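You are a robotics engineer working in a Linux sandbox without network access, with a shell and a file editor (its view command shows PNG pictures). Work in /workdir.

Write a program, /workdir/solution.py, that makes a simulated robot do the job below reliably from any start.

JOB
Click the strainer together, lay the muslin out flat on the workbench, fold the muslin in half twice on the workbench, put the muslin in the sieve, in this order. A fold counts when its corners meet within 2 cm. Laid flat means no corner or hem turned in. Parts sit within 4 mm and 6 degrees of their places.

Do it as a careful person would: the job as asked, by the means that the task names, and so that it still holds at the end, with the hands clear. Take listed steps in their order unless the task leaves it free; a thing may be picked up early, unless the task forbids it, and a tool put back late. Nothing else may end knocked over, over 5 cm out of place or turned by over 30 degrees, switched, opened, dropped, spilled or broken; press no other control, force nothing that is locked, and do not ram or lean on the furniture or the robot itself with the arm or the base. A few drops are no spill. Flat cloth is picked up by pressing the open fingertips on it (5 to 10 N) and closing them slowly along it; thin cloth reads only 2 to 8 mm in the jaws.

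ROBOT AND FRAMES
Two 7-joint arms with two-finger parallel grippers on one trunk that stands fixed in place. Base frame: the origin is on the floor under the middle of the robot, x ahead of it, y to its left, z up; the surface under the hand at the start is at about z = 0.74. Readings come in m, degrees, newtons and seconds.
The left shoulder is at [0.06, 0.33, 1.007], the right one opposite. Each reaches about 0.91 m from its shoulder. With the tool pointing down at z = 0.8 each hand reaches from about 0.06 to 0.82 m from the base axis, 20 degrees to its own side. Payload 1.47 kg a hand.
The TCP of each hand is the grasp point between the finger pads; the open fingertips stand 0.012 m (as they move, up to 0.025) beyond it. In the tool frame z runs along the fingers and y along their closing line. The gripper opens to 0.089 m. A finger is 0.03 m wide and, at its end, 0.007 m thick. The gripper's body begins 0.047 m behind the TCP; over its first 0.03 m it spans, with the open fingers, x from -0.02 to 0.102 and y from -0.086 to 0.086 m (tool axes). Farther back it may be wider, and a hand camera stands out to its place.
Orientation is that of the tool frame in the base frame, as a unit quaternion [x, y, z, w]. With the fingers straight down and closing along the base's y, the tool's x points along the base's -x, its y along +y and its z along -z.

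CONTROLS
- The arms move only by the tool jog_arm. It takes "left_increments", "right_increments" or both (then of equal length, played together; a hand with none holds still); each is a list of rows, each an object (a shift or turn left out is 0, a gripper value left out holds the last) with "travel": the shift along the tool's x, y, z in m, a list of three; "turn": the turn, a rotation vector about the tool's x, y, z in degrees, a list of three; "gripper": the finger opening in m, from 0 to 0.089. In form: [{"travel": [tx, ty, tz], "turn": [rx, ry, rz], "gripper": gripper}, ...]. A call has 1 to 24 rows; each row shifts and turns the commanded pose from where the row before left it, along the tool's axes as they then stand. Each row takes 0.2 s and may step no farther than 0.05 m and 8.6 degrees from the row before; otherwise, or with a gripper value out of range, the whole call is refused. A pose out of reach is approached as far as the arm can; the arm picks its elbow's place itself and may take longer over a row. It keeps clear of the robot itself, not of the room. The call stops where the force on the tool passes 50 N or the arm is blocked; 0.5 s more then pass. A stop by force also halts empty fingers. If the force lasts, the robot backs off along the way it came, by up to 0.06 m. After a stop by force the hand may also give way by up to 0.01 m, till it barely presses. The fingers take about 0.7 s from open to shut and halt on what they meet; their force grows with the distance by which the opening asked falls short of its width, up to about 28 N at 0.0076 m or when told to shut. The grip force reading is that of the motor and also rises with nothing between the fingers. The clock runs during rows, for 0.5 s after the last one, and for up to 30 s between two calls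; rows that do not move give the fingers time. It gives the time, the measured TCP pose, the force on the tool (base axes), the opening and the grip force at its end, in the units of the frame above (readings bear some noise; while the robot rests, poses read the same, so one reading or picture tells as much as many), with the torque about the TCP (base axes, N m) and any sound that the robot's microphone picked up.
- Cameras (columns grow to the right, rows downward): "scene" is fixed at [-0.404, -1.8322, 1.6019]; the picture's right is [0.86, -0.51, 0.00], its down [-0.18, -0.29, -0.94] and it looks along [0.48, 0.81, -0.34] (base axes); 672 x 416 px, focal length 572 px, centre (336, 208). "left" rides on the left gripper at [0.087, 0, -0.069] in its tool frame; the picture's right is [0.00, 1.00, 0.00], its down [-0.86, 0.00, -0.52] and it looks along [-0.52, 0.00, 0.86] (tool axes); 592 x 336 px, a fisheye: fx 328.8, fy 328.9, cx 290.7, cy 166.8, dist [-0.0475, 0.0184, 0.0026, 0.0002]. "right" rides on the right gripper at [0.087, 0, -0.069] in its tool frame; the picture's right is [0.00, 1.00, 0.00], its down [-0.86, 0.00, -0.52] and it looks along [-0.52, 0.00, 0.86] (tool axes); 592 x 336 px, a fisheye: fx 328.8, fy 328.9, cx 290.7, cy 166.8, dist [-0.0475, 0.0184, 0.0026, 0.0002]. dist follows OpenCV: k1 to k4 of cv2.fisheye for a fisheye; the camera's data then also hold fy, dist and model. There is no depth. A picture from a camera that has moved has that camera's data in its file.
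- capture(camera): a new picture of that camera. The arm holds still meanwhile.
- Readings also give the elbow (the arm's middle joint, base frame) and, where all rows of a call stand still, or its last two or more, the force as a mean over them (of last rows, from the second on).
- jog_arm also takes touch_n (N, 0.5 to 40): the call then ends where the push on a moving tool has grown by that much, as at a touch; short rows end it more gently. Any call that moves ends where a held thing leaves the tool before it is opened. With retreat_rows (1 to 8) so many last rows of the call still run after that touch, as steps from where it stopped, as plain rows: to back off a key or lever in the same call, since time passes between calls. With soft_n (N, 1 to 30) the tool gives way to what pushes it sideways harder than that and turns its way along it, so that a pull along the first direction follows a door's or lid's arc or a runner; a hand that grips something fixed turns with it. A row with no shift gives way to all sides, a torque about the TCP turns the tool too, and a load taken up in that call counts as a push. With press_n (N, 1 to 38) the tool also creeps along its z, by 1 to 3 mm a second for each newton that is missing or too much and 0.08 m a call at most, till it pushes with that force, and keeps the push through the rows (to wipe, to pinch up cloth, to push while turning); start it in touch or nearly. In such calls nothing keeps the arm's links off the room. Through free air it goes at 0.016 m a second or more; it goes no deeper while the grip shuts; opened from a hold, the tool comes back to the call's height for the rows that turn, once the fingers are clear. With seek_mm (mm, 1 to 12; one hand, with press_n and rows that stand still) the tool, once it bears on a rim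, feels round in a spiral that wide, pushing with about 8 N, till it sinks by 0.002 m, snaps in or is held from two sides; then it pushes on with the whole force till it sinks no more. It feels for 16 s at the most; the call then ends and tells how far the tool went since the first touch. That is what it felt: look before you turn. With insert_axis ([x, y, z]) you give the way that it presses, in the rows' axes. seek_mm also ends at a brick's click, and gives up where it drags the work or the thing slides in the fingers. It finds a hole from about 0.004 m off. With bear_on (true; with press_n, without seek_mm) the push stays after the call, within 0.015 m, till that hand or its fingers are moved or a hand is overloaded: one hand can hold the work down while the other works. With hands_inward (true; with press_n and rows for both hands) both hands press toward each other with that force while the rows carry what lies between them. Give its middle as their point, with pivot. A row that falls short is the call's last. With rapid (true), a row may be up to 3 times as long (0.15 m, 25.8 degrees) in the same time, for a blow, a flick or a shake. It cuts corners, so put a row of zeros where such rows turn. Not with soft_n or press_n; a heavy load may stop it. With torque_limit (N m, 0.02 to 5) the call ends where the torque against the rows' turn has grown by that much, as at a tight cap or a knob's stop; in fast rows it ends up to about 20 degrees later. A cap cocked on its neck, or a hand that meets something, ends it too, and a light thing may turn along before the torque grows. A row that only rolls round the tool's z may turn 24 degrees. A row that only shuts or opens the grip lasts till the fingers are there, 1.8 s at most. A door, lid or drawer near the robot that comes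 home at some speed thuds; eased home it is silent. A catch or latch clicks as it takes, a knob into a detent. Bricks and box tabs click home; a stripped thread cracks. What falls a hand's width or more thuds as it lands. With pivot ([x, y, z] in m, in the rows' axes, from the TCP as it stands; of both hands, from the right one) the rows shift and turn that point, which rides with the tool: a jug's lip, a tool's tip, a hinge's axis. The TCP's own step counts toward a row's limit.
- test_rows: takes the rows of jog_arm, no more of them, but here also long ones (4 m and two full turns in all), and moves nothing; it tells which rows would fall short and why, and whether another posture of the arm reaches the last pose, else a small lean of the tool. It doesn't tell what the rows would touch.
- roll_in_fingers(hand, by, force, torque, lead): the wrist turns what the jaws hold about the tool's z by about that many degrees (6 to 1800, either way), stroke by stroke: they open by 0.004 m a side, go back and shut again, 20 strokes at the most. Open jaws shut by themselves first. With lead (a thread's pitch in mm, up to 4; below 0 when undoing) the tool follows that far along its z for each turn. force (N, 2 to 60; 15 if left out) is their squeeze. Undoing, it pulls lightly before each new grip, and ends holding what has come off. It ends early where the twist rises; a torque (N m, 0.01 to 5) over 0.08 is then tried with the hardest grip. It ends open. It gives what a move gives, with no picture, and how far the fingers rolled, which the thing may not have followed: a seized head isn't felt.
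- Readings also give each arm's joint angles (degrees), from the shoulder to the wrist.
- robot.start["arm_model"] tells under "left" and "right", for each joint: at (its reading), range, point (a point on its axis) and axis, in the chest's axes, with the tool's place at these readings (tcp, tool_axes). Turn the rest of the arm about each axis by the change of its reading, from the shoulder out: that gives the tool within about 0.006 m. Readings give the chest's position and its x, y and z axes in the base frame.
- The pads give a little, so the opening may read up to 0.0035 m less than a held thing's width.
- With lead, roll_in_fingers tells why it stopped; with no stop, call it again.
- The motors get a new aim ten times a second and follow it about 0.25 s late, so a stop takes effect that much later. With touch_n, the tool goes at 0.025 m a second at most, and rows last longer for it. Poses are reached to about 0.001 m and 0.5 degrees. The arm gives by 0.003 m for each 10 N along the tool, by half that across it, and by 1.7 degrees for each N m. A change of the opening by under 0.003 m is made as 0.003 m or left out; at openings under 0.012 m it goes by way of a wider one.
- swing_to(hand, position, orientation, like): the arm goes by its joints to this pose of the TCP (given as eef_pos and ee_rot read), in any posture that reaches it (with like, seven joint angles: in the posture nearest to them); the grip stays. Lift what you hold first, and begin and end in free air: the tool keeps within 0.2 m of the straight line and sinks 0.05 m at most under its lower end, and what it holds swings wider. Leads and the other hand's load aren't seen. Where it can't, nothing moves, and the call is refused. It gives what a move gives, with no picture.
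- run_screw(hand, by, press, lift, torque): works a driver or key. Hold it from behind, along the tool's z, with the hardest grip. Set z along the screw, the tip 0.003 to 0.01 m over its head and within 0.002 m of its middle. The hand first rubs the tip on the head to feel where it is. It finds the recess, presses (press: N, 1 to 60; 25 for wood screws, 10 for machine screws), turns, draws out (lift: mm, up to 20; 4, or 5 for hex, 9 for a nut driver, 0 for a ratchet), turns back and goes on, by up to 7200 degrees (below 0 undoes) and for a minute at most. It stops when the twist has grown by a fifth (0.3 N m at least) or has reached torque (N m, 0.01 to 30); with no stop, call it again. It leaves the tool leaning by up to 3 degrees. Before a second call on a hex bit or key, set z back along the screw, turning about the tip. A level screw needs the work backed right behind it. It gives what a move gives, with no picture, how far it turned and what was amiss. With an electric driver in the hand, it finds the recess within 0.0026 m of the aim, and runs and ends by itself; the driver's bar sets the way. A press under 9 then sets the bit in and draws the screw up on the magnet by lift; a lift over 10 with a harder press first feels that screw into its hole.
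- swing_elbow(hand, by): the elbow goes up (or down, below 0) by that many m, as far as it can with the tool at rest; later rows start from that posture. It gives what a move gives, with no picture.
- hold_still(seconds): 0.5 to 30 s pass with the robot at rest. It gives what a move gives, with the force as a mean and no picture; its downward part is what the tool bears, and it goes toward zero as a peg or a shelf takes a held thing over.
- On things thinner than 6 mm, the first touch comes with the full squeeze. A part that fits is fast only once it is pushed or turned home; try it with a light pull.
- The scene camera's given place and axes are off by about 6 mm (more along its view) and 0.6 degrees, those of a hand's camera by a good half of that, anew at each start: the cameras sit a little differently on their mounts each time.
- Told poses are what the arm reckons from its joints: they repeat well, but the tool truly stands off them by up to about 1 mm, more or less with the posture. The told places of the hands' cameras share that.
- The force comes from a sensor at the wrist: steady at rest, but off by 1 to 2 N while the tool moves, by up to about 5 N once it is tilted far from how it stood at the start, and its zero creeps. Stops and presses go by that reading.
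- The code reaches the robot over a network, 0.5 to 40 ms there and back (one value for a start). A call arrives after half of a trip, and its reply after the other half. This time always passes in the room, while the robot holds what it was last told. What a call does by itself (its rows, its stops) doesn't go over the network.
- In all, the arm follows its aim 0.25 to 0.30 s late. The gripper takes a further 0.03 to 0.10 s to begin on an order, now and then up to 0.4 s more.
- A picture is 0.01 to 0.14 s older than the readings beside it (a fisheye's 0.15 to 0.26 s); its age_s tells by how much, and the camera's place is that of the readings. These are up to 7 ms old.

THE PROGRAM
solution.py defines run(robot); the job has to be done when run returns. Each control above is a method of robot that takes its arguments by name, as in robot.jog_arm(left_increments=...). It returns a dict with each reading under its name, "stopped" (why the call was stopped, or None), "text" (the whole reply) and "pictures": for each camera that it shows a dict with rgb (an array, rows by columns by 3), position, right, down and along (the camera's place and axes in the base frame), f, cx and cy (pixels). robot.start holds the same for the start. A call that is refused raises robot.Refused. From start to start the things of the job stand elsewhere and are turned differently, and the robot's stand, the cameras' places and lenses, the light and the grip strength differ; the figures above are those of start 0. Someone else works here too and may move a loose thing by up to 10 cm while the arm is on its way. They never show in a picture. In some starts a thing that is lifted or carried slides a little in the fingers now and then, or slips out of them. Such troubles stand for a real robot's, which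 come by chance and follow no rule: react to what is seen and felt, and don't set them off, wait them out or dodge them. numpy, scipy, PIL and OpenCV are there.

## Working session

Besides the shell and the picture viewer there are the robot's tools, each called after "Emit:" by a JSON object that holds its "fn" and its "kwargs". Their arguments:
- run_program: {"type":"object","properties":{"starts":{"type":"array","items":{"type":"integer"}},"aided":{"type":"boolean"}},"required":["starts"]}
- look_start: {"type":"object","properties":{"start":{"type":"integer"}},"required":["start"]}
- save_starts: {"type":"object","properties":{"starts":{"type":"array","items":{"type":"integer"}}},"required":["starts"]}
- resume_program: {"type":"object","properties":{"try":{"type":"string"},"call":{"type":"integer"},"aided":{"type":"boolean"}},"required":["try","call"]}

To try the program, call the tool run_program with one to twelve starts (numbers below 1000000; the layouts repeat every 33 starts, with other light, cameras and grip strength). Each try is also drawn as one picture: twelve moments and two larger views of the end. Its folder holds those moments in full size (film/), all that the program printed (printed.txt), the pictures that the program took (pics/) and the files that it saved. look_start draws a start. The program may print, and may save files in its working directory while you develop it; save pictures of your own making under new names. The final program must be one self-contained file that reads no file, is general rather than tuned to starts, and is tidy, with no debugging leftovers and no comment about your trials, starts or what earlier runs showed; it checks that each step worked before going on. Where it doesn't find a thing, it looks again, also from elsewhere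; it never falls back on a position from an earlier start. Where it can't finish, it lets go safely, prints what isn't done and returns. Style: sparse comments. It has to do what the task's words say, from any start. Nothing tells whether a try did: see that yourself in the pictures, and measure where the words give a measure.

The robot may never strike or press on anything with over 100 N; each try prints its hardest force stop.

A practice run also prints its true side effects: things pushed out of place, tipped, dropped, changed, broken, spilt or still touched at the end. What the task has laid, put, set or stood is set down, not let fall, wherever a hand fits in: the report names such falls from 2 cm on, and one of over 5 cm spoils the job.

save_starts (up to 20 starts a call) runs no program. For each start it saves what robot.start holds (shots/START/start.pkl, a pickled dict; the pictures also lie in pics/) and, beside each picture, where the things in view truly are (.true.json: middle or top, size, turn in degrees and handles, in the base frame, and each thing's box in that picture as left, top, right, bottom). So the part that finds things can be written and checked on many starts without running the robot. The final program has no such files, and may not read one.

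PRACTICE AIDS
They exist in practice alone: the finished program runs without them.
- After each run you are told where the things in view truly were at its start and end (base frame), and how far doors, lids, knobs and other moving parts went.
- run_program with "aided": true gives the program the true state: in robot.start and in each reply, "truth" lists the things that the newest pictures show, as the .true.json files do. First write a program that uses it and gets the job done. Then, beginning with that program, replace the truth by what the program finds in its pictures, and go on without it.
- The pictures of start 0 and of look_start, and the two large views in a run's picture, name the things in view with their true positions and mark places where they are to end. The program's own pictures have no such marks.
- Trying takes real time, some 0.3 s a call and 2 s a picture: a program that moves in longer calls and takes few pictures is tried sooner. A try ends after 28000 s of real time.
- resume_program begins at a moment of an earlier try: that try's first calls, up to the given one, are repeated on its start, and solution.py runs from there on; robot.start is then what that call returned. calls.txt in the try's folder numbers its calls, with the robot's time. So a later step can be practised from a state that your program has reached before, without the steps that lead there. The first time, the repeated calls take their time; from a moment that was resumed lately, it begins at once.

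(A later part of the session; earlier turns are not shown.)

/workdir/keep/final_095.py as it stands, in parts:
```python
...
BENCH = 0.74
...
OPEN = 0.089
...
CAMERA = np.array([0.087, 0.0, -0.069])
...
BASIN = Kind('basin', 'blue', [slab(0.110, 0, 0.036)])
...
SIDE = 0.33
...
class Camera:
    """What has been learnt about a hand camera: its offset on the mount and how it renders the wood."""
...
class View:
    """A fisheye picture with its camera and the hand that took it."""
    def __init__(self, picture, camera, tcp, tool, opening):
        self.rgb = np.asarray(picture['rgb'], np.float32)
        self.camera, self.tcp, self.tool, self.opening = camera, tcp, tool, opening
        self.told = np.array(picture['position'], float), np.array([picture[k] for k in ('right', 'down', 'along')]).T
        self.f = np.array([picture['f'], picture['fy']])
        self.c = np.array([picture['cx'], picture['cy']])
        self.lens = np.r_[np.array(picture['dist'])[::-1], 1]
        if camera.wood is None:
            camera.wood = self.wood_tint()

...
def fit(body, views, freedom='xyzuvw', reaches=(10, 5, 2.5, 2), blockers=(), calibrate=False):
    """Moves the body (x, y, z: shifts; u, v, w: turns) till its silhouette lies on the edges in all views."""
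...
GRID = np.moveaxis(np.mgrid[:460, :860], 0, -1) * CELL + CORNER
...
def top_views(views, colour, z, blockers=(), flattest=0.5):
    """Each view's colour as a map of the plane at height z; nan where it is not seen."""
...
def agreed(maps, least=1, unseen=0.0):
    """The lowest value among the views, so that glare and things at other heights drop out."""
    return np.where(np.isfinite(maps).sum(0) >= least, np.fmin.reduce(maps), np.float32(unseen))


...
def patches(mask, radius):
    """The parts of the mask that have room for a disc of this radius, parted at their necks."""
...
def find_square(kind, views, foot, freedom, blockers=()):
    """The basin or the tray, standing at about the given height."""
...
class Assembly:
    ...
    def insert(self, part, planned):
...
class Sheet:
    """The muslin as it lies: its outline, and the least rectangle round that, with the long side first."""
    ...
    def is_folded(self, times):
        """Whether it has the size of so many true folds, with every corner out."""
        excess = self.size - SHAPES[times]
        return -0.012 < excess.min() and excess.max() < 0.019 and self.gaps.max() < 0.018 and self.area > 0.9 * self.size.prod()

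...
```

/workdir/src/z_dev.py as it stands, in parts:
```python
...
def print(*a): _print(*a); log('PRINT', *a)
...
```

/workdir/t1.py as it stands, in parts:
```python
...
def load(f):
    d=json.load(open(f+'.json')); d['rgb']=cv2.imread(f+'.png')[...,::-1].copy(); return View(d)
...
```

Emit:
{"fn": "run_program", "kwargs": {"starts": [2000,2001,2002,2003,2004,2005,2006,2007,2008,2009,2010,2011]}}

```text
start 2000: the program ran to its end; ended at 928 s after 524 calls; force stops 0; side effects: none; picture: runs/095_start2000/film.png
truly, at the start (base frame, m): catch basin middle [0.528, -0.315, 0.758], turned -92.0 degrees; mesh tray middle [0.685, 0.409, 0.769], turned -74.0 degrees; drain plug middle [0.537, 0.164, 0.753], turned -61.0 degrees; stand leg middle [0.523, 0.433, 0.79], turned -82.0 degrees; stand leg middle [0.616, 0.232, 0.79], turned -37.0 degrees; stand leg middle [0.405, 0.278, 0.751], turned -91.0 degrees; stand leg middle [0.414, 0.329, 0.781], turned 92.0 degrees; muslin middle [0.761, -0.337, 0.76], its own corners [[0.853, -0.275, 0.741], [0.817, -0.387, 0.741], [0.765, -0.486, 0.759], [0.64, -0.275, 0.759]], 33% lying open; workbench top [0.78, 0.25, 0.74], turned -90.0 degrees; sieve top [0.685, 0.409, 0.764], turned -74.0 degrees
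truly, at the end (base frame, m): catch basin middle [0.503, -0.375, 0.758], turned -89.0 degrees; mesh tray middle [0.504, -0.375, 0.84], turned -90.0 degrees; stand leg middle [0.42, -0.294, 0.787], turned -127.0 degrees; stand leg middle [0.422, -0.458, 0.787], turned -81.0 degrees; stand leg middle [0.584, -0.293, 0.787], turned -168.0 degrees; muslin middle [0.514, -0.373, 0.837], its own corners [[0.434, -0.305, 0.837], [0.436, -0.305, 0.835], [0.433, -0.298, 0.836], [0.437, -0.297, 0.837]], 27% lying open; workbench top [0.78, 0.25, 0.74], turned -90.0 degrees; sieve top [0.504, -0.375, 0.835], turned -90.0 degrees; strainer board middle [0.628, 0.322, 0.751], turned -88.0 degrees

start 2001: the program ran to its end; ended at 811 s after 456 calls; force stops 0; side effects: none; picture: runs/095_start2001/film.png
truly, at the start (base frame, m): catch basin middle [0.515, -0.327, 0.758], turned -91.0 degrees; mesh tray middle [0.694, 0.223, 0.769], turned -72.0 degrees; drain plug middle [0.608, 0.429, 0.766], turned 39.0 degrees; stand leg middle [0.409, 0.174, 0.781], turned 94.0 degrees; stand leg middle [0.67, 0.396, 0.79], turned 77.0 degrees; stand leg middle [0.498, 0.195, 0.79], turned -143.0 degrees; stand leg middle [0.531, 0.442, 0.781], turned -53.0 degrees; muslin middle [0.761, -0.337, 0.759], its own corners [[0.853, -0.275, 0.741], [0.817, -0.387, 0.741], [0.768, -0.489, 0.753], [0.63, -0.271, 0.742]], 35% lying open; workbench top [0.78, 0.25, 0.74], turned -90.0 degrees; sieve top [0.694, 0.223, 0.764], turned -72.0 degrees; strainer board middle [0.605, 0.305, 0.751], turned -90.0 degrees
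truly, at the end (base frame, m): catch basin middle [0.503, -0.375, 0.758], turned -90.0 degrees; mesh tray middle [0.504, -0.374, 0.84], turned -90.0 degrees; drain plug middle [0.503, -0.375, 0.763], turned -5.0 degrees; stand leg middle [0.586, -0.456, 0.787], turned 80.0 degrees; stand leg middle [0.421, -0.293, 0.787], turned 32.0 degrees; stand leg middle [0.422, -0.457, 0.787], turned -173.0 degrees; stand leg middle [0.585, -0.292, 0.787], turned -98.0 degrees; muslin middle [0.508, -0.378, 0.837], its own corners [[0.429, -0.304, 0.837], [0.437, -0.306, 0.835], [0.431, -0.301, 0.836], [0.43, -0.299, 0.837]], 27% lying open; workbench top [0.78, 0.25, 0.74], turned -90.0 degrees; sieve top [0.504, -0.374, 0.835], turned -90.0 degrees; strainer board middle [0.605, 0.305, 0.751], turned -90.0 degrees

start 2002: the program ran to its end; ended at 924 s after 524 calls; force stops 0; side effects: none; picture: runs/095_start2002/film.png
truly, at the start (base frame, m): catch basin middle [0.416, -0.291, 0.758], turned -90.0 degrees; mesh tray middle [0.627, 0.402, 0.773], turned -171.0 degrees; drain plug middle [0.321, 0.44, 0.757], turned -49.0 degrees; stand leg middle [0.589, 0.253, 0.79], turned 53.0 degrees; stand leg middle [0.506, 0.225, 0.79], turned -144.0 degrees; stand leg middle [0.418, 0.211, 0.79], turned 104.0 degrees; stand leg middle [0.309, 0.288, 0.751], turned 99.0 degrees; muslin middle [0.661, -0.338, 0.759], its own corners [[0.753, -0.275, 0.741], [0.717, -0.387, 0.741], [0.668, -0.489, 0.752], [0.53, -0.271, 0.742]], 35% lying open; workbench top [0.68, 0.25, 0.74], turned -90.0 degrees; sieve top [0.627, 0.402, 0.767], turned -171.0 degrees; strainer leaflet middle [0.865, -0.009, 0.873], turned -83.0 degrees; strainer board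 middle [0.529, 0.343, 0.751], turned -82.0 degrees
truly, at the end (base frame, m): catch basin middle [0.479, -0.376, 0.758], turned -90.0 degrees; mesh tray middle [0.48, -0.375, 0.84], turned -180.0 degrees; stand leg middle [0.397, -0.294, 0.787], turned 24.0 degrees; stand leg middle [0.562, -0.458, 0.787], turned -174.0 degrees; stand leg middle [0.398, -0.458, 0.787], turned 72.0 degrees; stand leg middle [0.561, -0.294, 0.787], turned -15.0 degrees; muslin middle [0.484, -0.38, 0.837], its own corners [[0.405, -0.308, 0.837], [0.411, -0.303, 0.835], [0.411, -0.298, 0.836], [0.408, -0.303, 0.838]], 27% lying open; workbench top [0.68, 0.25, 0.74], turned -90.0 degrees; sieve top [0.48, -0.375, 0.835], turned -90.0 degrees; strainer board middle [0.529, 0.343, 0.751], turned -82.0 degrees
trying again: the leg is not in the fingers

start 2003: the program ran to its end; ended at 797 s after 447 calls; force stops 0; side effects: none; picture: runs/095_start2003/film.png
truly, at the start (base frame, m): catch basin middle [0.529, -0.255, 0.758], turned -87.0 degrees; mesh tray middle [0.685, 0.281, 0.769], turned 74.0 degrees; drain plug middle [0.428, 0.416, 0.766], turned 80.0 degrees; stand leg middle [0.498, 0.384, 0.79], turned -8.0 degrees; stand leg middle [0.418, 0.319, 0.79], turned 27.0 degrees; stand leg middle [0.512, 0.483, 0.79], turned -17.0 degrees; stand leg middle [0.523, 0.44, 0.79], turned 123.0 degrees; muslin middle [0.761, -0.287, 0.76], its own corners [[0.853, -0.225, 0.741], [0.817, -0.337, 0.741], [0.767, -0.439, 0.752], [0.638, -0.219, 0.755]], 34% lying open; workbench top [0.78, 0.3, 0.74], turned -90.0 degrees; sieve top [0.684, 0.282, 0.764], turned 74.0 degrees; strainer board middle [0.59, 0.354, 0.751], turned -94.0 degrees
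truly, at the end (base frame, m): catch basin middle [0.504, -0.324, 0.758], turned -90.0 degrees; mesh tray middle [0.505, -0.323, 0.84], turned 0.0 degrees; stand leg middle [0.422, -0.406, 0.787], turned -19.0 degrees; stand leg middle [0.586, -0.241, 0.787], turned -64.0 degrees; stand leg middle [0.421, -0.242, 0.787], turned 78.0 degrees; muslin middle [0.503, -0.331, 0.837], its own corners [[0.429, -0.252, 0.838], [0.432, -0.257, 0.835], [0.429, -0.249, 0.836], [0.428, -0.248, 0.837]], 26% lying open; workbench top [0.78, 0.3, 0.74], turned -90.0 degrees; sieve top [0.505, -0.323, 0.835], turned -90.0 degrees; strainer board middle [0.59, 0.354, 0.751], turned -94.0 degrees

start 2004: the program ran to its end; ended at 794 s after 446 calls; force stops 0; side effects: none; picture: runs/095_start2004/film.png
truly, at the start (base frame, m): catch basin middle [0.42, -0.212, 0.758], turned -87.0 degrees; mesh tray middle [0.594, 0.471, 0.769], turned -18.0 degrees; drain plug middle [0.419, 0.272, 0.766], turned 58.0 degrees; stand leg middle [0.351, 0.318, 0.79], turned 83.0 degrees; stand leg middle [0.412, 0.48, 0.79], turned 151.0 degrees; stand leg middle [0.314, 0.453, 0.781], turned 63.0 degrees; stand leg middle [0.315, 0.28, 0.781], turned -124.0 degrees; muslin middle [0.661, -0.237, 0.76], its own corners [[0.753, -0.175, 0.741], [0.717, -0.287, 0.741], [0.665, -0.39, 0.752], [0.531, -0.171, 0.743]], 34% lying open; workbench top [0.68, 0.35, 0.74], turned -90.0 degrees; sieve top [0.594, 0.471, 0.764], turned -18.0 degrees; strainer board middle [0.522, 0.375, 0.751], turned -90.0 degrees
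truly, at the end (base frame, m): catch basin middle [0.477, -0.274, 0.758], turned -89.0 degrees; mesh tray middle [0.478, -0.273, 0.84], turned -89.0 degrees; stand leg middle [0.56, -0.355, 0.787], turned 39.0 degrees; stand leg middle [0.558, -0.191, 0.787], turned 107.0 degrees; stand leg middle [0.394, -0.193, 0.787], turned 4.0 degrees; stand leg middle [0.396, -0.357, 0.787], turned -168.0 degrees; muslin middle [0.48, -0.276, 0.837], its own corners [[0.4, -0.203, 0.837], [0.409, -0.198, 0.835], [0.405, -0.195, 0.836], [0.404, -0.198, 0.837]], 27% lying open; sieve top [0.478, -0.273, 0.835], turned -89.0 degrees; strainer board middle [0.522, 0.375, 0.751], turned -90.0 degrees

start 2005: the program ran to its end; ended at 809 s after 450 calls; force stops 0; side effects: none; picture: runs/095_start2005/film.png
truly, at the start (base frame, m): catch basin middle [0.414, -0.268, 0.758], turned -87.0 degrees; mesh tray middle [0.576, 0.431, 0.773], turned 105.0 degrees; drain plug middle [0.431, 0.248, 0.766], turned -163.0 degrees; stand leg middle [0.33, 0.216, 0.781], turned -138.0 degrees; stand leg middle [0.348, 0.319, 0.79], turned -178.0 degrees; stand leg middle [0.386, 0.344, 0.79], turned -124.0 degrees; stand leg middle [0.489, 0.207, 0.751], turned 10.0 degrees; muslin middle [0.661, -0.288, 0.759], its own corners [[0.753, -0.225, 0.741], [0.717, -0.337, 0.741], [0.668, -0.439, 0.752], [0.53, -0.221, 0.742]], 35% lying open; workbench top [0.68, 0.3, 0.74], turned -90.0 degrees; sieve top [0.576, 0.431, 0.767], turned 105.0 degrees; strainer board middle [0.492, 0.376, 0.751], turned -85.0 degrees
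truly, at the end (base frame, m): catch basin middle [0.481, -0.327, 0.758], turned -90.0 degrees; mesh tray middle [0.482, -0.326, 0.84], turned 90.0 degrees; stand leg middle [0.399, -0.245, 0.787], turned -170.0 degrees; stand leg middle [0.563, -0.245, 0.787], turned -55.0 degrees; muslin middle [0.491, -0.331, 0.837], its own corners [[0.409, -0.261, 0.838], [0.415, -0.258, 0.835], [0.413, -0.25, 0.836], [0.415, -0.256, 0.838]], 27% lying open; workbench top [0.68, 0.3, 0.74], turned -90.0 degrees; sieve top [0.482, -0.326, 0.835], turned -90.0 degrees; strainer board middle [0.492, 0.376, 0.751], turned -85.0 degrees

start 2006: the program ran to its end; ended at 1575 s after 831 calls; force stops 0; side effects: none; picture: runs/095_start2006/film.png
truly, at the start (base frame, m): catch basin middle [0.478, -0.178, 0.758], turned -86.0 degrees; mesh tray middle [0.661, 0.483, 0.773], turned 173.0 degrees; drain plug middle [0.363, 0.382, 0.757], turned -67.0 degrees; stand leg middle [0.365, 0.544, 0.781], turned 167.0 degrees; stand leg middle [0.409, 0.462, 0.79], turned 56.0 degrees; stand leg middle [0.502, 0.323, 0.79], turned -69.0 degrees; stand leg middle [0.495, 0.416, 0.79], turned 134.0 degrees; muslin middle [0.711, -0.237, 0.761], its own corners [[0.803, -0.175, 0.741], [0.767, -0.287, 0.741], [0.715, -0.388, 0.755], [0.588, -0.166, 0.754]], 33% lying open; workbench top [0.73, 0.35, 0.74], turned -90.0 degrees; sieve top [0.661, 0.483, 0.767], turned 173.0 degrees; strainer board middle [0.585, 0.44, 0.751], turned -81.0 degrees
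truly, at the end (base frame, m): catch basin middle [0.412, -0.328, 0.758], turned -90.0 degrees; mesh tray middle [0.411, -0.329, 0.84], turned 90.0 degrees; stand leg middle [0.494, -0.246, 0.787], turned 30.0 degrees; stand leg middle [0.33, -0.245, 0.787], turned -4.0 degrees; muslin middle [0.455, 0.0, 0.741], its own corners [[0.53, 0.171, 0.741], [0.53, -0.162, 0.741], [0.535, -0.17, 0.742], [0.533, 0.166, 0.741]], 52% lying open; workbench top [0.73, 0.35, 0.74], turned -90.0 degrees; sieve top [0.411, -0.329, 0.835], turned -90.0 degrees; strainer board middle [0.585, 0.44, 0.751], turned -81.0 degrees
trying again: stopped in row 13 (left hand): the held thing left the tool; the commanded pose is now the measured one
trying again: the muslin is not in the fingers
trying again: the muslin is not in the fingers
not done: lay the muslin flat, fold it twice and put it in the sieve (the muslin does not stay flat and folded)

start 2007: the program ran to its end; ended at 877 s after 500 calls; force stops 0; side effects: none; picture: runs/095_start2007/film.png
truly, at the start (base frame, m): catch basin middle [0.425, -0.272, 0.758], turned -90.0 degrees; mesh tray middle [0.6, 0.398, 0.773], turned -83.0 degrees; drain plug middle [0.406, 0.396, 0.766], turned -61.0 degrees; stand leg middle [0.392, 0.494, 0.79], turned 15.0 degrees; stand leg middle [0.311, 0.246, 0.781], turned -36.0 degrees; stand leg middle [0.453, 0.425, 0.79], turned -138.0 degrees; stand leg middle [0.465, 0.285, 0.79], turned 168.0 degrees; muslin middle [0.66, -0.288, 0.76], its own corners [[0.753, -0.225, 0.741], [0.717, -0.337, 0.741], [0.666, -0.439, 0.753], [0.535, -0.221, 0.757]], 34% lying open; workbench top [0.68, 0.3, 0.74], turned -90.0 degrees; sieve top [0.6, 0.398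, 0.767], turned -83.0 degrees; strainer board middle [0.541, 0.39, 0.751], turned -83.0 degrees
truly, at the end (base frame, m): catch basin middle [0.479, -0.324, 0.758], turned -90.0 degrees; mesh tray middle [0.48, -0.323, 0.84], turned -90.0 degrees; stand leg middle [0.561, -0.241, 0.787], turned -23.0 degrees; stand leg middle [0.397, -0.242, 0.787], turned 177.0 degrees; muslin middle [0.487, -0.324, 0.837], its own corners [[0.41, -0.249, 0.837], [0.414, -0.25, 0.835], [0.413, -0.244, 0.836], [0.412, -0.244, 0.837]], 27% lying open; workbench top [0.68, 0.3, 0.74], turned -90.0 degrees; sieve top [0.48, -0.323, 0.835], turned -90.0 degrees; strainer board middle [0.541, 0.39, 0.751], turned -83.0 degrees
trying again: stopped in row 24 (left hand): the held thing left the tool; the commanded pose is now the measured one

start 2008: the program ran to its end; ended at 826 s after 466 calls; force stops 0; side effects: none; picture: runs/095_start2008/film.png
truly, at the start (base frame, m): catch basin middle [0.424, -0.279, 0.758], turned -93.0 degrees; mesh tray middle [0.597, 0.301, 0.773], turned 102.0 degrees; drain plug middle [0.306, 0.343, 0.757], turned 75.0 degrees; stand leg middle [0.296, 0.378, 0.751], turned 99.0 degrees; stand leg middle [0.431, 0.45, 0.79], turned -152.0 degrees; stand leg middle [0.392, 0.296, 0.79], turned 57.0 degrees; stand leg middle [0.45, 0.263, 0.79], turned -24.0 degrees; muslin middle [0.66, -0.287, 0.76], its own corners [[0.753, -0.225, 0.741], [0.717, -0.337, 0.741], [0.666, -0.437, 0.758], [0.538, -0.224, 0.762]], 34% lying open; workbench top [0.68, 0.3, 0.74], turned -90.0 degrees; sieve top [0.597, 0.301, 0.767], turned 102.0 degrees; strainer board middle [0.534, 0.348, 0.751], turned -82.0 degrees
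truly, at the end (base frame, m): catch basin middle [0.479, -0.325, 0.758], turned -90.0 degrees; mesh tray middle [0.48, -0.324, 0.84], turned 90.0 degrees; drain plug middle [0.479, -0.325, 0.763], turned 27.0 degrees; stand leg middle [0.561, -0.243, 0.787], turned 43.0 degrees; stand leg middle [0.397, -0.243, 0.787], turned 146.0 degrees; stand leg middle [0.398, -0.407, 0.787], turned -70.0 degrees; muslin middle [0.481, -0.328, 0.837], its own corners [[0.405, -0.254, 0.838], [0.407, -0.253, 0.835], [0.407, -0.247, 0.836], [0.407, -0.249, 0.838]], 27% lying open; workbench top [0.68, 0.3, 0.74], turned -90.0 degrees; sieve top [0.48, -0.324, 0.835], turned -90.0 degrees; strainer board middle [0.534, 0.348, 0.751], turned -82.0 degrees

start 2009: the program ran to its end; ended at 863 s after 480 calls; force stops 0; side effects: none; picture: runs/095_start2009/film.png
truly, at the start (base frame, m): catch basin middle [0.38, -0.236, 0.758], turned -92.0 degrees; mesh tray middle [0.536, 0.462, 0.769], turned 104.0 degrees; drain plug middle [0.281, 0.359, 0.756], turned -101.0 degrees; stand leg middle [0.597, 0.32, 0.79], turned 98.0 degrees; stand leg middle [0.27, 0.268, 0.751], turned 99.0 degrees; stand leg middle [0.357, 0.304, 0.79], turned 36.0 degrees; stand leg middle [0.352, 0.366, 0.79], turned 85.0 degrees; muslin middle [0.612, -0.287, 0.759], its own corners [[0.703, -0.224, 0.741], [0.667, -0.337, 0.741], [0.617, -0.439, 0.751], [0.492, -0.204, 0.756]], 34% lying open; workbench top [0.63, 0.3, 0.74], turned -90.0 degrees; sieve top [0.536, 0.461, 0.764], turned 104.0 degrees; strainer board middle [0.48, 0.379, 0.751], turned -78.0 degrees
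truly, at the end (base frame, m): catch basin middle [0.478, -0.323, 0.758], turned -90.0 degrees; mesh tray middle [0.478, -0.322, 0.84], turned 0.0 degrees; stand leg middle [0.395, -0.242, 0.787], turned 53.0 degrees; stand leg middle [0.559, -0.241, 0.787], turned -49.0 degrees; stand leg middle [0.396, -0.406, 0.787], turned -24.0 degrees; muslin middle [0.488, -0.324, 0.837], its own corners [[0.41, -0.252, 0.838], [0.414, -0.248, 0.835], [0.41, -0.245, 0.836], [0.412, -0.245, 0.838]], 27% lying open; workbench top [0.63, 0.3, 0.74], turned -90.0 degrees; sieve top [0.478, -0.322, 0.835], turned -90.0 degrees; strainer board middle [0.48, 0.379, 0.751], turned -78.0 degrees

start 2010: the program ran to its end; ended at 888 s after 517 calls; force stops 0; side effects: none; picture: runs/095_start2010/film.png
truly, at the start (base frame, m): catch basin middle [0.51, -0.344, 0.758], turned -90.0 degrees; mesh tray middle [0.676, 0.386, 0.773], turned 72.0 degrees; drain plug middle [0.5, 0.435, 0.766], turned 157.0 degrees; stand leg middle [0.446, 0.284, 0.79], turned -178.0 degrees; stand leg middle [0.467, 0.383, 0.79], turned -144.0 degrees; stand leg middle [0.508, 0.315, 0.79], turned 13.0 degrees; stand leg middle [0.44, 0.171, 0.781], turned 26.0 degrees; muslin middle [0.76, -0.337, 0.759], its own corners [[0.853, -0.275, 0.741], [0.817, -0.387, 0.741], [0.767, -0.489, 0.754], [0.63, -0.271, 0.742]], 35% lying open; workbench top [0.78, 0.25, 0.74], turned -90.0 degrees; sieve top [0.676, 0.386, 0.767], turned 72.0 degrees; strainer board middle [0.607, 0.342, 0.751], turned -89.0 degrees
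truly, at the end (base frame, m): catch basin middle [0.504, -0.376, 0.758], turned -90.0 degrees; mesh tray middle [0.505, -0.376, 0.84], turned 0.0 degrees; stand leg middle [0.586, -0.294, 0.787], turned -173.0 degrees; stand leg middle [0.422, -0.294, 0.787], turned -17.0 degrees; muslin middle [0.506, -0.383, 0.837], its own corners [[0.428, -0.31, 0.838], [0.432, -0.311, 0.835], [0.429, -0.302, 0.836], [0.429, -0.304, 0.837]], 27% lying open; workbench top [0.78, 0.25, 0.74], turned -90.0 degrees; sieve top [0.505, -0.376, 0.835], turned -90.0 degrees; strainer board middle [0.607, 0.342, 0.751], turned -89.0 degrees
trying again: stopped in row 7 (left hand): the held thing left the tool; the commanded pose is now the measured one

start 2011: the program ran to its end; ended at 799 s after 446 calls; force stops 0; side effects: none; picture: runs/095_start2011/film.png
truly, at the start (base frame, m): catch basin middle [0.418, -0.245, 0.758], turned -95.0 degrees; mesh tray middle [0.638, 0.429, 0.769], turned 87.0 degrees; drain plug middle [0.48, 0.458, 0.766], turned 93.0 degrees; stand leg middle [0.469, 0.276, 0.79], turned 164.0 degrees; stand leg middle [0.309, 0.233, 0.781], turned 153.0 degrees; stand leg middle [0.514, 0.266, 0.79], turned 89.0 degrees; stand leg middle [0.355, 0.325, 0.79], turned 77.0 degrees; muslin middle [0.66, -0.288, 0.759], its own corners [[0.753, -0.225, 0.741], [0.717, -0.337, 0.741], [0.666, -0.439, 0.755], [0.531, -0.22, 0.741]], 35% lying open; workbench top [0.68, 0.3, 0.74], turned -90.0 degrees; sieve top [0.638, 0.429, 0.763], turned 87.0 degrees; strainer board middle [0.52, 0.37, 0.751], turned -92.0 degrees
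truly, at the end (base frame, m): catch basin middle [0.478, -0.325, 0.758], turned -90.0 degrees; mesh tray middle [0.479, -0.325, 0.84], turned 0.0 degrees; stand leg middle [0.395, -0.244, 0.787], turned 59.0 degrees; stand leg middle [0.559, -0.242, 0.787], turned 48.0 degrees; muslin middle [0.481, -0.328, 0.837], its own corners [[0.405, -0.251, 0.838], [0.408, -0.248, 0.835], [0.408, -0.247, 0.836], [0.411, -0.246, 0.837]], 27% lying open; workbench top [0.68, 0.3, 0.74], turned -90.0 degrees; sieve top [0.479, -0.325, 0.835], turned -90.0 degrees; strainer board middle [0.52, 0.37, 0.751], turned -92.0 degrees
```

```bash
cd /workdir; cat pics.py; ls runs/095_start2006 runs/095_start2006/pics | head -20; ls runs/095_start2006/pics/*.png | wc -l; grep -n capture runs/095_start2006/calls.txt | tail -130 | awk '{printf "%s ", $1} END{print ""}'; sed -n 400,405p runs/095_start2006/calls.txt | cut -c1-200
```

```text
# pics.py run start ids...
import sys,glob,cv2,numpy as np
n=int(sys.argv[1]); s=sys.argv[2]; ims=[]
for a in sys.argv[3:]:
    f=sorted(glob.glob('runs/%03d_start%s/pics/%03d_*.png'%(n,s,int(a))))[0]
    im=cv2.resize(cv2.imread(f),(592,336)); cv2.putText(im,f.split('/')[-1],(5,20),0,0.6,(0,255,255),2); ims.append(im)
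W=3 if len(ims)>4 else 2
while len(ims)%W: ims.append(ims[0]*0)
cv2.imwrite('tmp/a.png',np.vstack([np.hstack(ims[i:i+W]) for i in range(0,len(ims),W)]))
runs/095_start2006:
calls.txt
film
film.png
pics
printed.txt
solution.py

runs/095_start2006/pics:
000_left.json
000_left.png
000_right.json
000_right.png
000_scene.json
000_scene.png
006_right.json
006_right.png
010_right.json
010_right.png
013_right.json
126
5:5 8:8 11:11 14:14 17:17 20:20 23:23 26:26 29:29 32:32 35:35 38:38 42:42 52:52 55:55 58:58 61:61 64:64 66:66 71:71 74:74 78:78 85:85 94:94 97:97 100:100 107:107 116:116 119:119 122:122 130:130 139:139 142:142 145:145 152:152 163:163 166:166 169:169 179:179 182:182 185:185 188:188 191:191 194:194 197:197 199:199 202:202 205:205 209:209 212:212 215:215 217:217 220:220 223:223 229:229 236:236 246:246 249:249 252:252 254:254 259:259 262:262 264:264 267:267 275:275 277:277 279:279 286:286 289:289 291:291 299:299 302:302 305:305 315:315 318:318 322:322 323:323 334:334 335:335 363:363 366:366 370:370 371:371 381:381 382:382 412:412 413:413 424:424 425:425 441:441 442:442 453:453 454:454 464:464 465:465 475:475 476:476 489:489 492:492 496:496 497:497 507:507 508:508 519:519 520:520 550:550 551:551 581:581 582:582 612:612 613:613 643:643 644:644 674:674 675:675 705:705 706:706 736:736 737:737 767:767 768:768 798:798 799:799 
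400 691.4 s jog_arm
401 692.1 s jog_arm
402 694.1 s jog_arm
403 696.4 s jog_arm
404 698.7 s jog_arm
405 700.4 s jog_arm
```

View /workdir/runs/095_start2006/film.png

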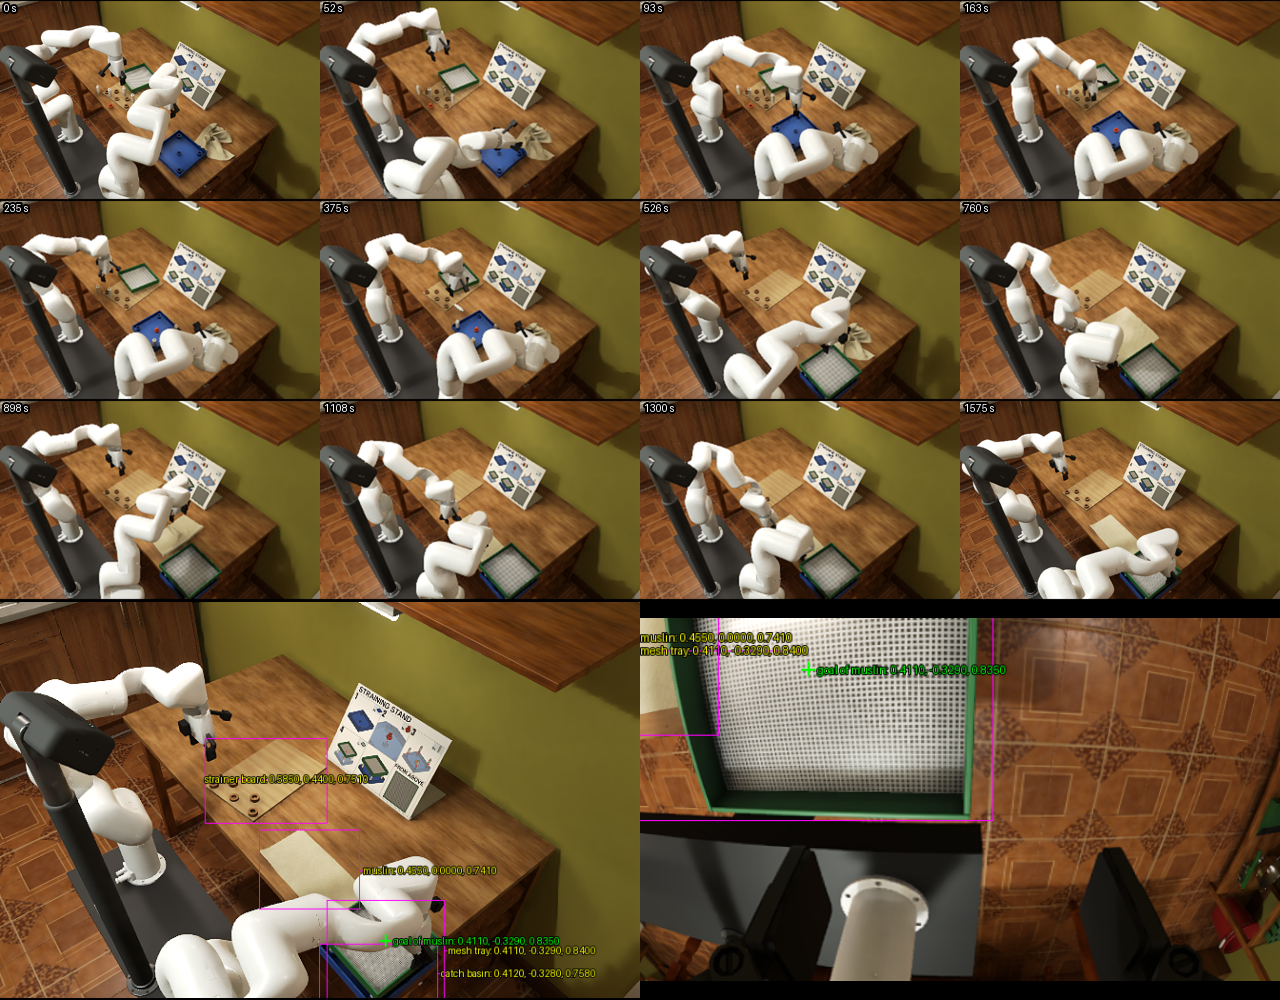

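```bash
cd /workdir; ls runs/095_start2006/pics/*.png | xargs -n1 basename | tail -48 | tr '\n' ' '; sed -n 335,497p runs/095_start2006/calls.txt | awk '{printf "%s:%s:%s ", $1,$2,substr($4,1,3)}'
```

```text
364_left.png 365_right.png 377_left.png 378_right.png 408_right.png 411_right.png 415_left.png 416_right.png 427_left.png 428_right.png 459_left.png 460_right.png 472_left.png 473_right.png 490_left.png 491_right.png 502_left.png 503_right.png 514_left.png 515_right.png 525_left.png 526_right.png 540_right.png 543_right.png 547_left.png 548_right.png 558_left.png 559_right.png 571_left.png 572_right.png 603_left.png 604_right.png 635_left.png 636_right.png 668_left.png 669_right.png 700_left.png 701_right.png 732_left.png 733_right.png 764_left.png 765_right.png 796_left.png 797_right.png 827_left.png 828_right.png 859_left.png 860_right.png 335:562.6:cap 336:566.2:jog 337:567.8:jog 338:569.5:jog 339:570.5:jog 340:572.6:jog 341:576.8:jog 342:578.1:jog 343:579.0:jog 344:580.2:jog 345:581.7:swi 346:582.8:jog 347:584.0:jog 348:585.8:swi 349:587.5:swi 350:589.2:swi 351:597.2:jog 352:598.1:jog 353:603.5:jog 354:604.2:jog 355:605.1:jog 356:606.4:jog 357:607.1:jog 358:609.0:jog 359:610.3:jog 360:614.0:jog 361:616.4:jog 362:617.4:hol 363:617.4:cap 364:619.5:jog 365:620.5:hol 366:620.5:cap 367:621.6:jog 368:627.1:jog 369:628.1:hol 370:628.1:cap 371:628.1:cap 372:632.9:jog 373:634.4:jog 374:636.3:jog 375:638.7:jog 376:641.4:jog 377:642.5:jog 378:644.4:jog 379:648.3:jog 380:649.3:hol 381:649.3:cap 382:649.4:cap 383:652.4:jog 384:654.7:jog 385:656.4:jog 386:658.5:jog 387:661.0:jog 388:665.3:jog 389:666.4:jog 390:667.3:jog 391:668.4:jog 392:670.7:swi 393:671.6:jog 394:672.7:jog 395:674.6:swi 396:676.3:swi 397:678.0:swi 398:685.2:jog 399:686.1:jog 400:691.4:jog 401:692.1:jog 402:694.1:jog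 403:696.4:jog 404:698.7:jog 405:700.4:jog 406:705.7:jog 407:709.4:jog 408:712.2:jog 409:713.1:jog 410:715.0:jog 411:716.0:hol 412:716.0:cap 413:716.0:cap 414:719.4:jog 415:721.7:jog 416:723.4:jog 417:725.7:jog 418:727.7:jog 419:730.1:jog 420:732.1:jog 421:733.2:jog 422:736.7:jog 423:737.7:hol 424:737.7:cap 425:737.8:cap 426:740.3:swi 427:742.9:swi 428:744.5:swi 429:746.2:swi 430:753.5:jog 431:754.2:jog 432:759.5:jog 433:760.2:jog 434:765.6:jog 435:767.9:jog 436:771.0:jog 437:772.5:jog 438:773.4:jog 439:775.2:jog 440:776.3:hol 441:776.3:cap 442:776.3:cap 443:779.9:jog 444:781.6:jog 445:783.5:jog 446:785.6:jog 447:790.9:jog 448:791.6:jog 449:793.0:jog 450:794.1:jog 451:797.4:jog 452:798.4:hol 453:798.4:cap 454:798.4:cap 455:801.9:jog 456:803.4:jog 457:805.1:jog 458:807.2:jog 459:809.7:jog 460:811.0:jog 461:812.1:jog 462:815.5:jog 463:816.5:hol 464:816.5:cap 465:816.5:cap 466:820.7:jog 467:822.2:jog 468:823.9:jog 469:826.0:jog 470:828.9:jog 471:830.9:jog 472:832.1:jog 473:835.4:jog 474:836.4:hol 475:836.4:cap 476:836.4:cap 477:839.1:swi 478:841.7:swi 479:843.4:swi 480:850.6:jog 481:851.4:jog 482:856.7:jog 483:857.4:jog 484:858.3:jog 485:859.6:jog 486:861.3:jog 487:864.0:jog 488:865.0:hol 489:865.0:cap 490:867.2:jog 491:868.2:hol 492:868.2:cap 493:869.3:jog 494:874.7:jog 495:875.7:hol 496:875.7:cap 497:875.7:cap 
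```

```bash
cd /workdir; python3 pics.py 95 2006 377 415 427 459 490 525 526 547 558 571 603 859
```

```text
(no output)
```

View /workdir/tmp/a.png

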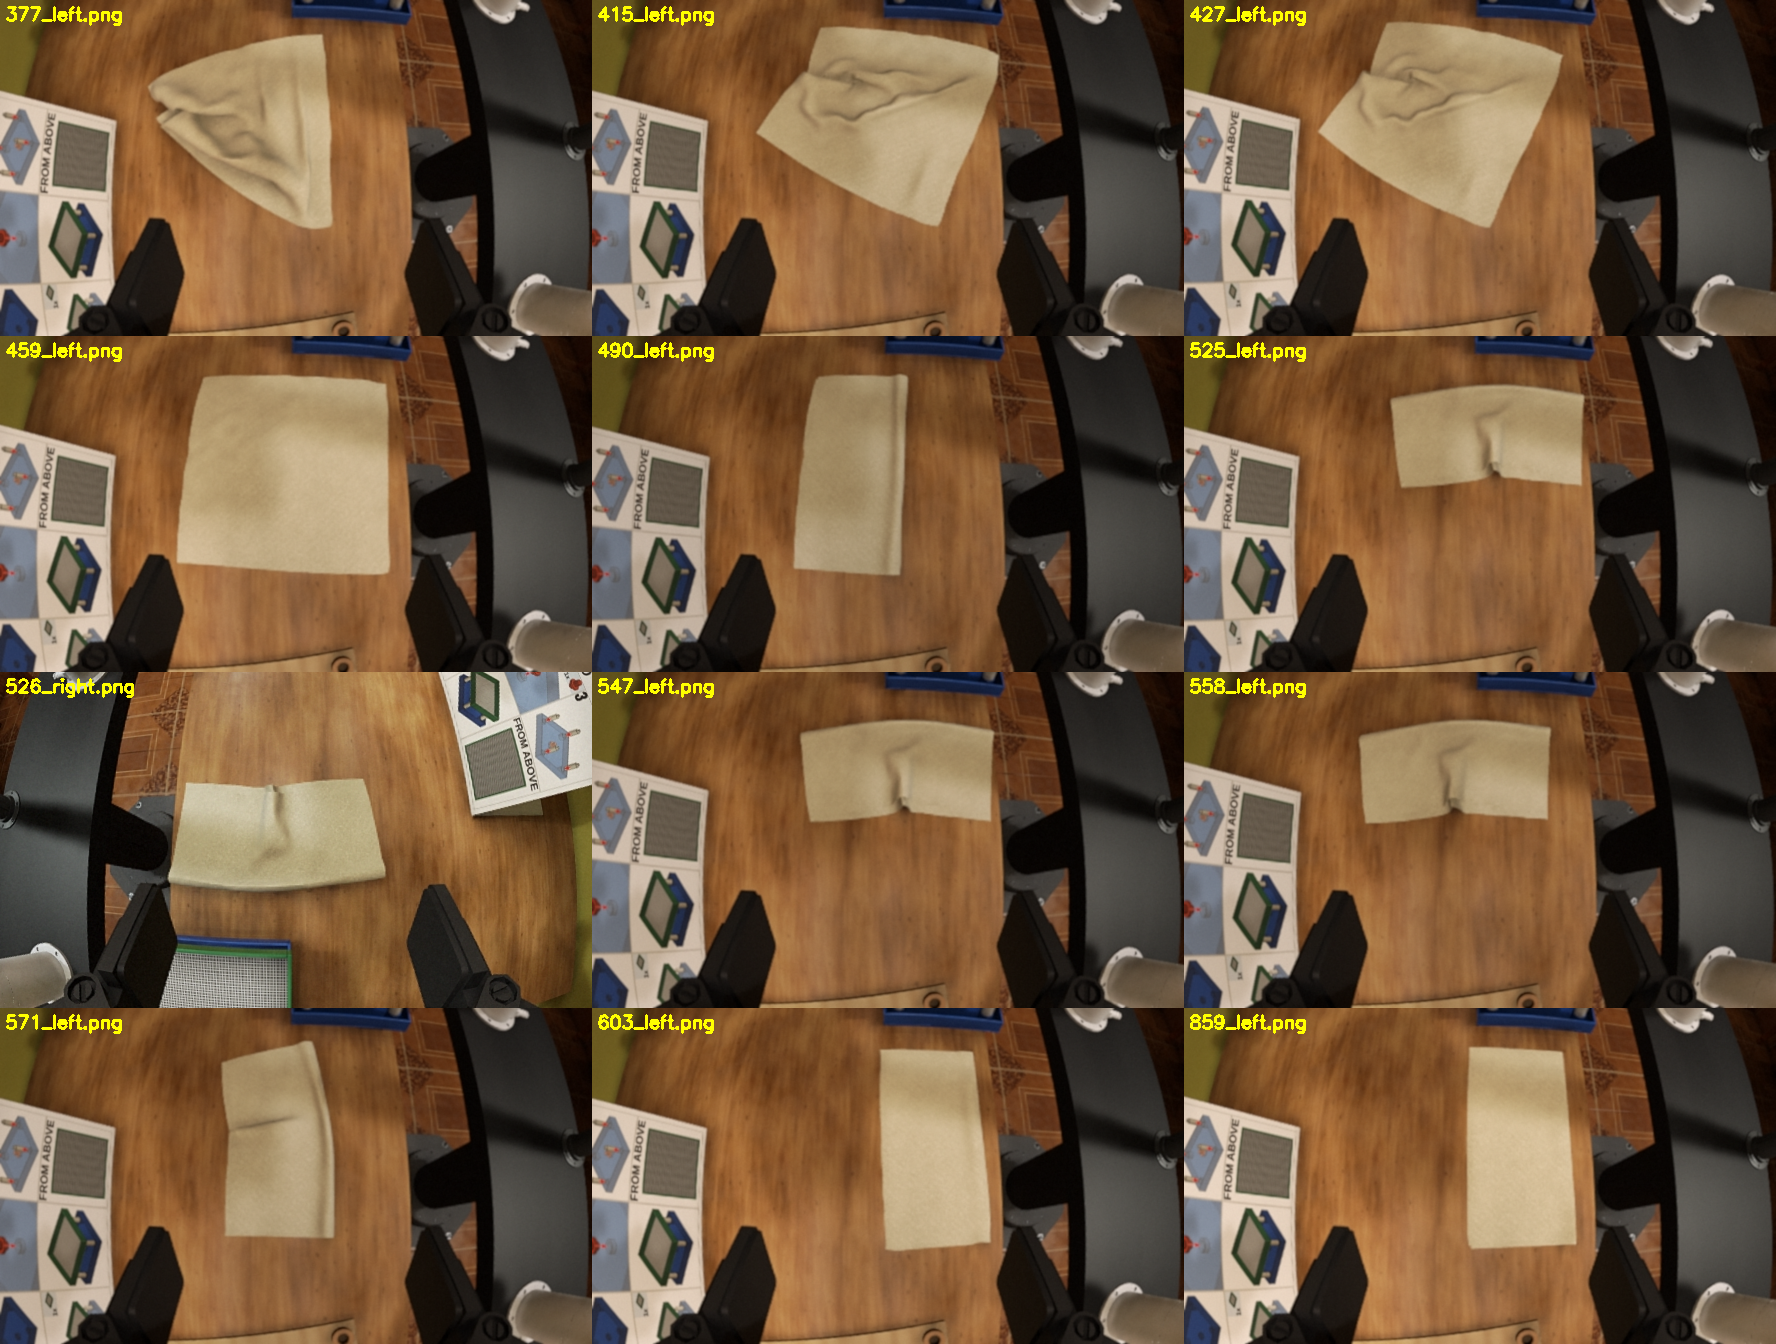

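```bash
cd /workdir; python3 pics.py 95 2006 491 503 515 526; cat x11.py; cat x10.py | head -40
```

```text
def run(robot):
    rig = Rig(robot); b = Bench(rig)
    for arm in rig.right, rig.left: attempt(rig, arm.unwind, 2)
    b.explore()
    a = Assembly(rig, b)
    attempt(rig, a.free_basin, 4, lambda: b.find_basin(rig.right, b.basin.p))
    m = Muslin(rig, b)
    if b.side < -0.48: m.middle -= 0.05; m.place[1] -= 0.05; m.strainer[1] -= 0.02
    attempt(rig, lambda: a.fetch_basin(Body(BASIN, xyz(m.strainer, BENCH), np.eye(3))), 3, lambda: b.find_basin(rig.right, b.basin.p))
    b.tray = Body(TRAY, xyz(m.strainer, BENCH + TRAY_SEAT), np.eye(3))
    class Done(Exception): pass
    def stop(*a): raise Done()
    m.line_up = stop
    try:
        for _ in range(7): attempt(rig, m.advance, 3)
    except Done: print('FLAT after', _S['N'])
MODE = 'one'
def run(robot):
    rig, b, m = restore(robot)
    sheet = m.look()
    b.map_obstacles()
    hem = min(sheet.hems(), key=lambda h: h.doubt)
    log('turn', hem.askew)
    m.push(sheet, m.place + [0.02, 0, 0] - sheet.inside.mean(0), -hem.askew)
    sheet = m.look()
    for h in sheet.hems(): log('hem', h.start.p, h.end.p, h.askew, h.doubt)
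    m.spread(sheet)
    m.look()
```

View /workdir/tmp/a.png

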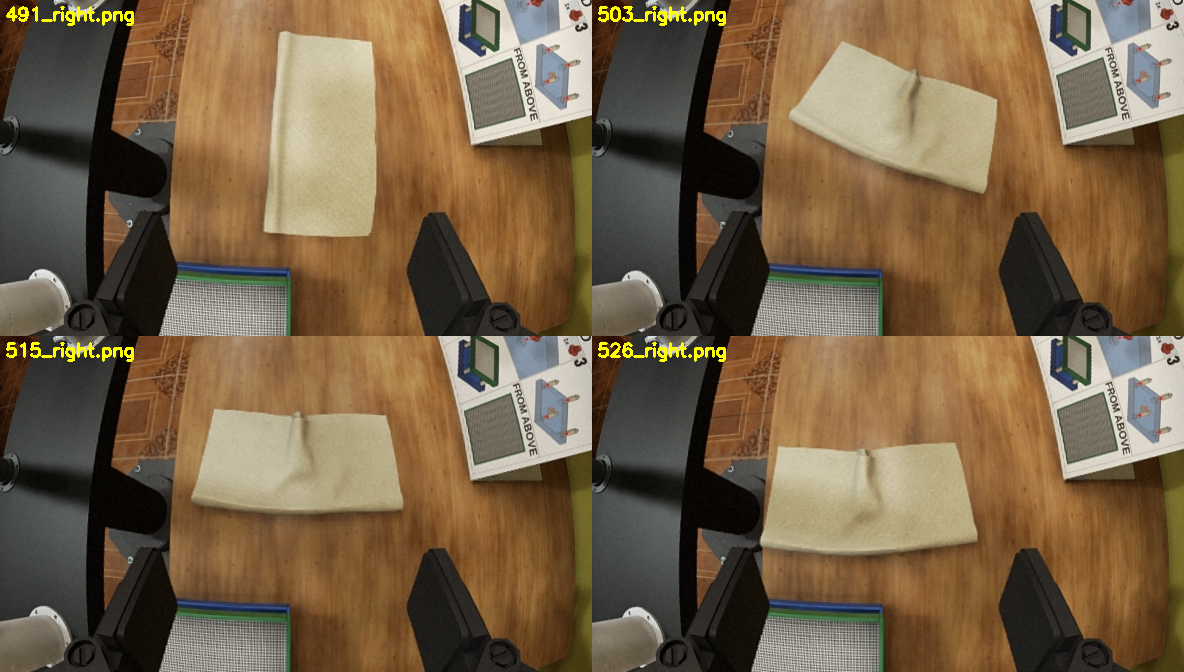

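```bash
cd /workdir; cat runs/095_start2006/pics/503_right.json | tr -d ' \n'; echo; ls runs/095_start2006/pics/*.png | xargs -n1 basename | head -26 | tr '\n' ' '
cat > t44.py <<'E'
import json,glob,sys
sys.path.insert(0,'keep')
from final_095 import *
np.set_printoptions(precision=4,suppress=True,linewidth=200)
D='runs/095_start2006/pics/'
cams={'left':Camera(),'right':Camera()}
C=np.array([[0,1,0],[-0.857,0,-0.515],[-0.515,0,0.857]]).T
def V(i):
    f=glob.glob(D+'%03d_*.png'%i)[0]; p=json.load(open(f[:-4]+'.json')); p['rgb']=cv2.imread(f)[...,::-1]
    R=np.array([p[k] for k in('right','down','along')]).T@C.T
    return View(p,cams[f[:-4].split('_')[-1]],p['position']-R@CAMERA,R,OPEN)
ids={h:[int(f.split('/')[-1][:3]) for f in sorted(glob.glob(D+'*_%s.png'%h))][1:] for h in cams}
for h,k in ('right',0),('left',7):
    far,*views=[V(i) for i in ids[h][k:k+4]] if h=='right' else [V(ids[h][0])][:0]+[V(i) for i in ids[h][k:k+4]]
    b=fit(find_square(BASIN,views,BENCH,'xyw'),views+[far],'xyw',(12,6,3,2),calibrate=True); print(h,b.p,b.match,cams[h].offset.round(5).tolist(),[float(x) for x in cams[h].wood])
for i in 490,502,514,525,558,571,603,635:
    seen=agreed(top_views([V(i),V(i+1)],'cloth',BENCH+0.002,[],0.35))>0.5
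    seen&=(GRID>[0.333,-0.2]).all(-1)&(GRID<[0.72,0.22]).all(-1)
    s=Sheet(max(patches(seen,0.025),key=np.sum)); print(i,s.p,s.size,round(s.yaw),(s.gaps*1000).round(),round(s.area/SIDE**2,3),round(s.area/s.size.prod(),3),s.is_folded(1))
E
python3 t44.py; python3 - <<'E'
import re,glob,numpy as np
R=[]
for f in glob.glob('/workdir/runs/09[34]_*/log.txt'):
    st=None
    for l in open(f):
        if 'STATE' in l: st=l.split()[-1]
        m=re.search(r'CLOTH look \[(.*?)\] \[(.*?)\] yaw (\S+) area (\S+) \[(.*?)\]',l)
        if m and st=='1':
            s=np.array(m[2].split(),float); a=float(m[4])
            if a>0.4: R.append([*s,a,a*.33**2/s.prod(),max(map(float,m[5].split()))])
R=np.array(R); print(len(R)); print(np.percentile(R,[0,5,50,95,100],axis=0).round(3))
E
```

```text
{"position":[0.5233,-0.1444,1.2401],"right":[1.0,-0.0017,-0.0012],"down":[-0.0019,-0.985,-0.1729],"along":[-0.0008,0.1728,-0.985],"f":328.8,"cx":290.7,"cy":166.8,"fy":328.9,"dist":[-0.0475,0.0184,0.0026,0.0002],"model":"fisheye","age_s":0.203}
000_left.png 000_right.png 000_scene.png 006_right.png 010_right.png 013_right.png 017_right.png 021_right.png 025_left.png 028_left.png 032_left.png 035_left.png 039_left.png 042_left.png 046_left.png 051_right.png 064_right.png 068_left.png 071_left.png 075_left.png 078_left.png 081_right.png 087_left.png 090_left.png 095_left.png 104_right.png right [ 0.4772 -0.1788  0.74  ] 0.8450413223140496 [0.00048, 0.00615, 0.00298, -0.17663, -0.27259, 0.21304] [-0.8792357444763184, 0.07756948471069336]
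left [0.4713 0.0315 0.74  ] 0.8893360160965795 [-0.00034, 0.00245, -0.00106, 0.09534, -0.29351, 0.1496] [-0.9429824352264404, 0.0825037956237793]
490 [ 0.5747 -0.0026  0.74  ] [0.3381 0.1663] 87 [12.  3.  5.  3.] 0.505 0.978 True
502 [0.5521 0.0206 0.74  ] [0.3315 0.1789] -23 [13. 20. 21. 28.] 0.472 0.867 False
514 [0.5365 0.0035 0.74  ] [0.3321 0.1744] -2 [12. 20. 14. 22.] 0.47 0.884 False
525 [ 0.4985 -0.0574  0.74  ] [0.3302 0.1768] 0 [ 9. 18. 19. 25.] 0.472 0.88 False
558 [ 0.5553 -0.0589  0.74  ] [0.3251 0.1744] 1 [13. 21. 13. 15.] 0.47 0.903 False
571 [ 0.5454 -0.0052  0.74  ] [0.3353 0.1738] -87 [11. 13. 16. 27.] 0.477 0.892 False
603 [0.4412 0.0032 0.74  ] [0.3384 0.1684] -88 [2. 5. 4. 7.] 0.507 0.969 True
635 [ 0.4533 -0.0041  0.74  ] [0.3383 0.1669] 89 [5. 3. 5. 2.] 0.512 0.986 True
46
[[ 0.32   0.163  0.48   0.94   4.   ]
 [ 0.32   0.165  0.484  0.954  5.25 ]
 [ 0.329  0.168  0.493  0.976  8.   ]
 [ 0.338  0.17   0.507  0.99  12.   ]
 [ 0.338  0.174  0.51   1.    31.   ]]xargs: basename: terminated by signal 13
```

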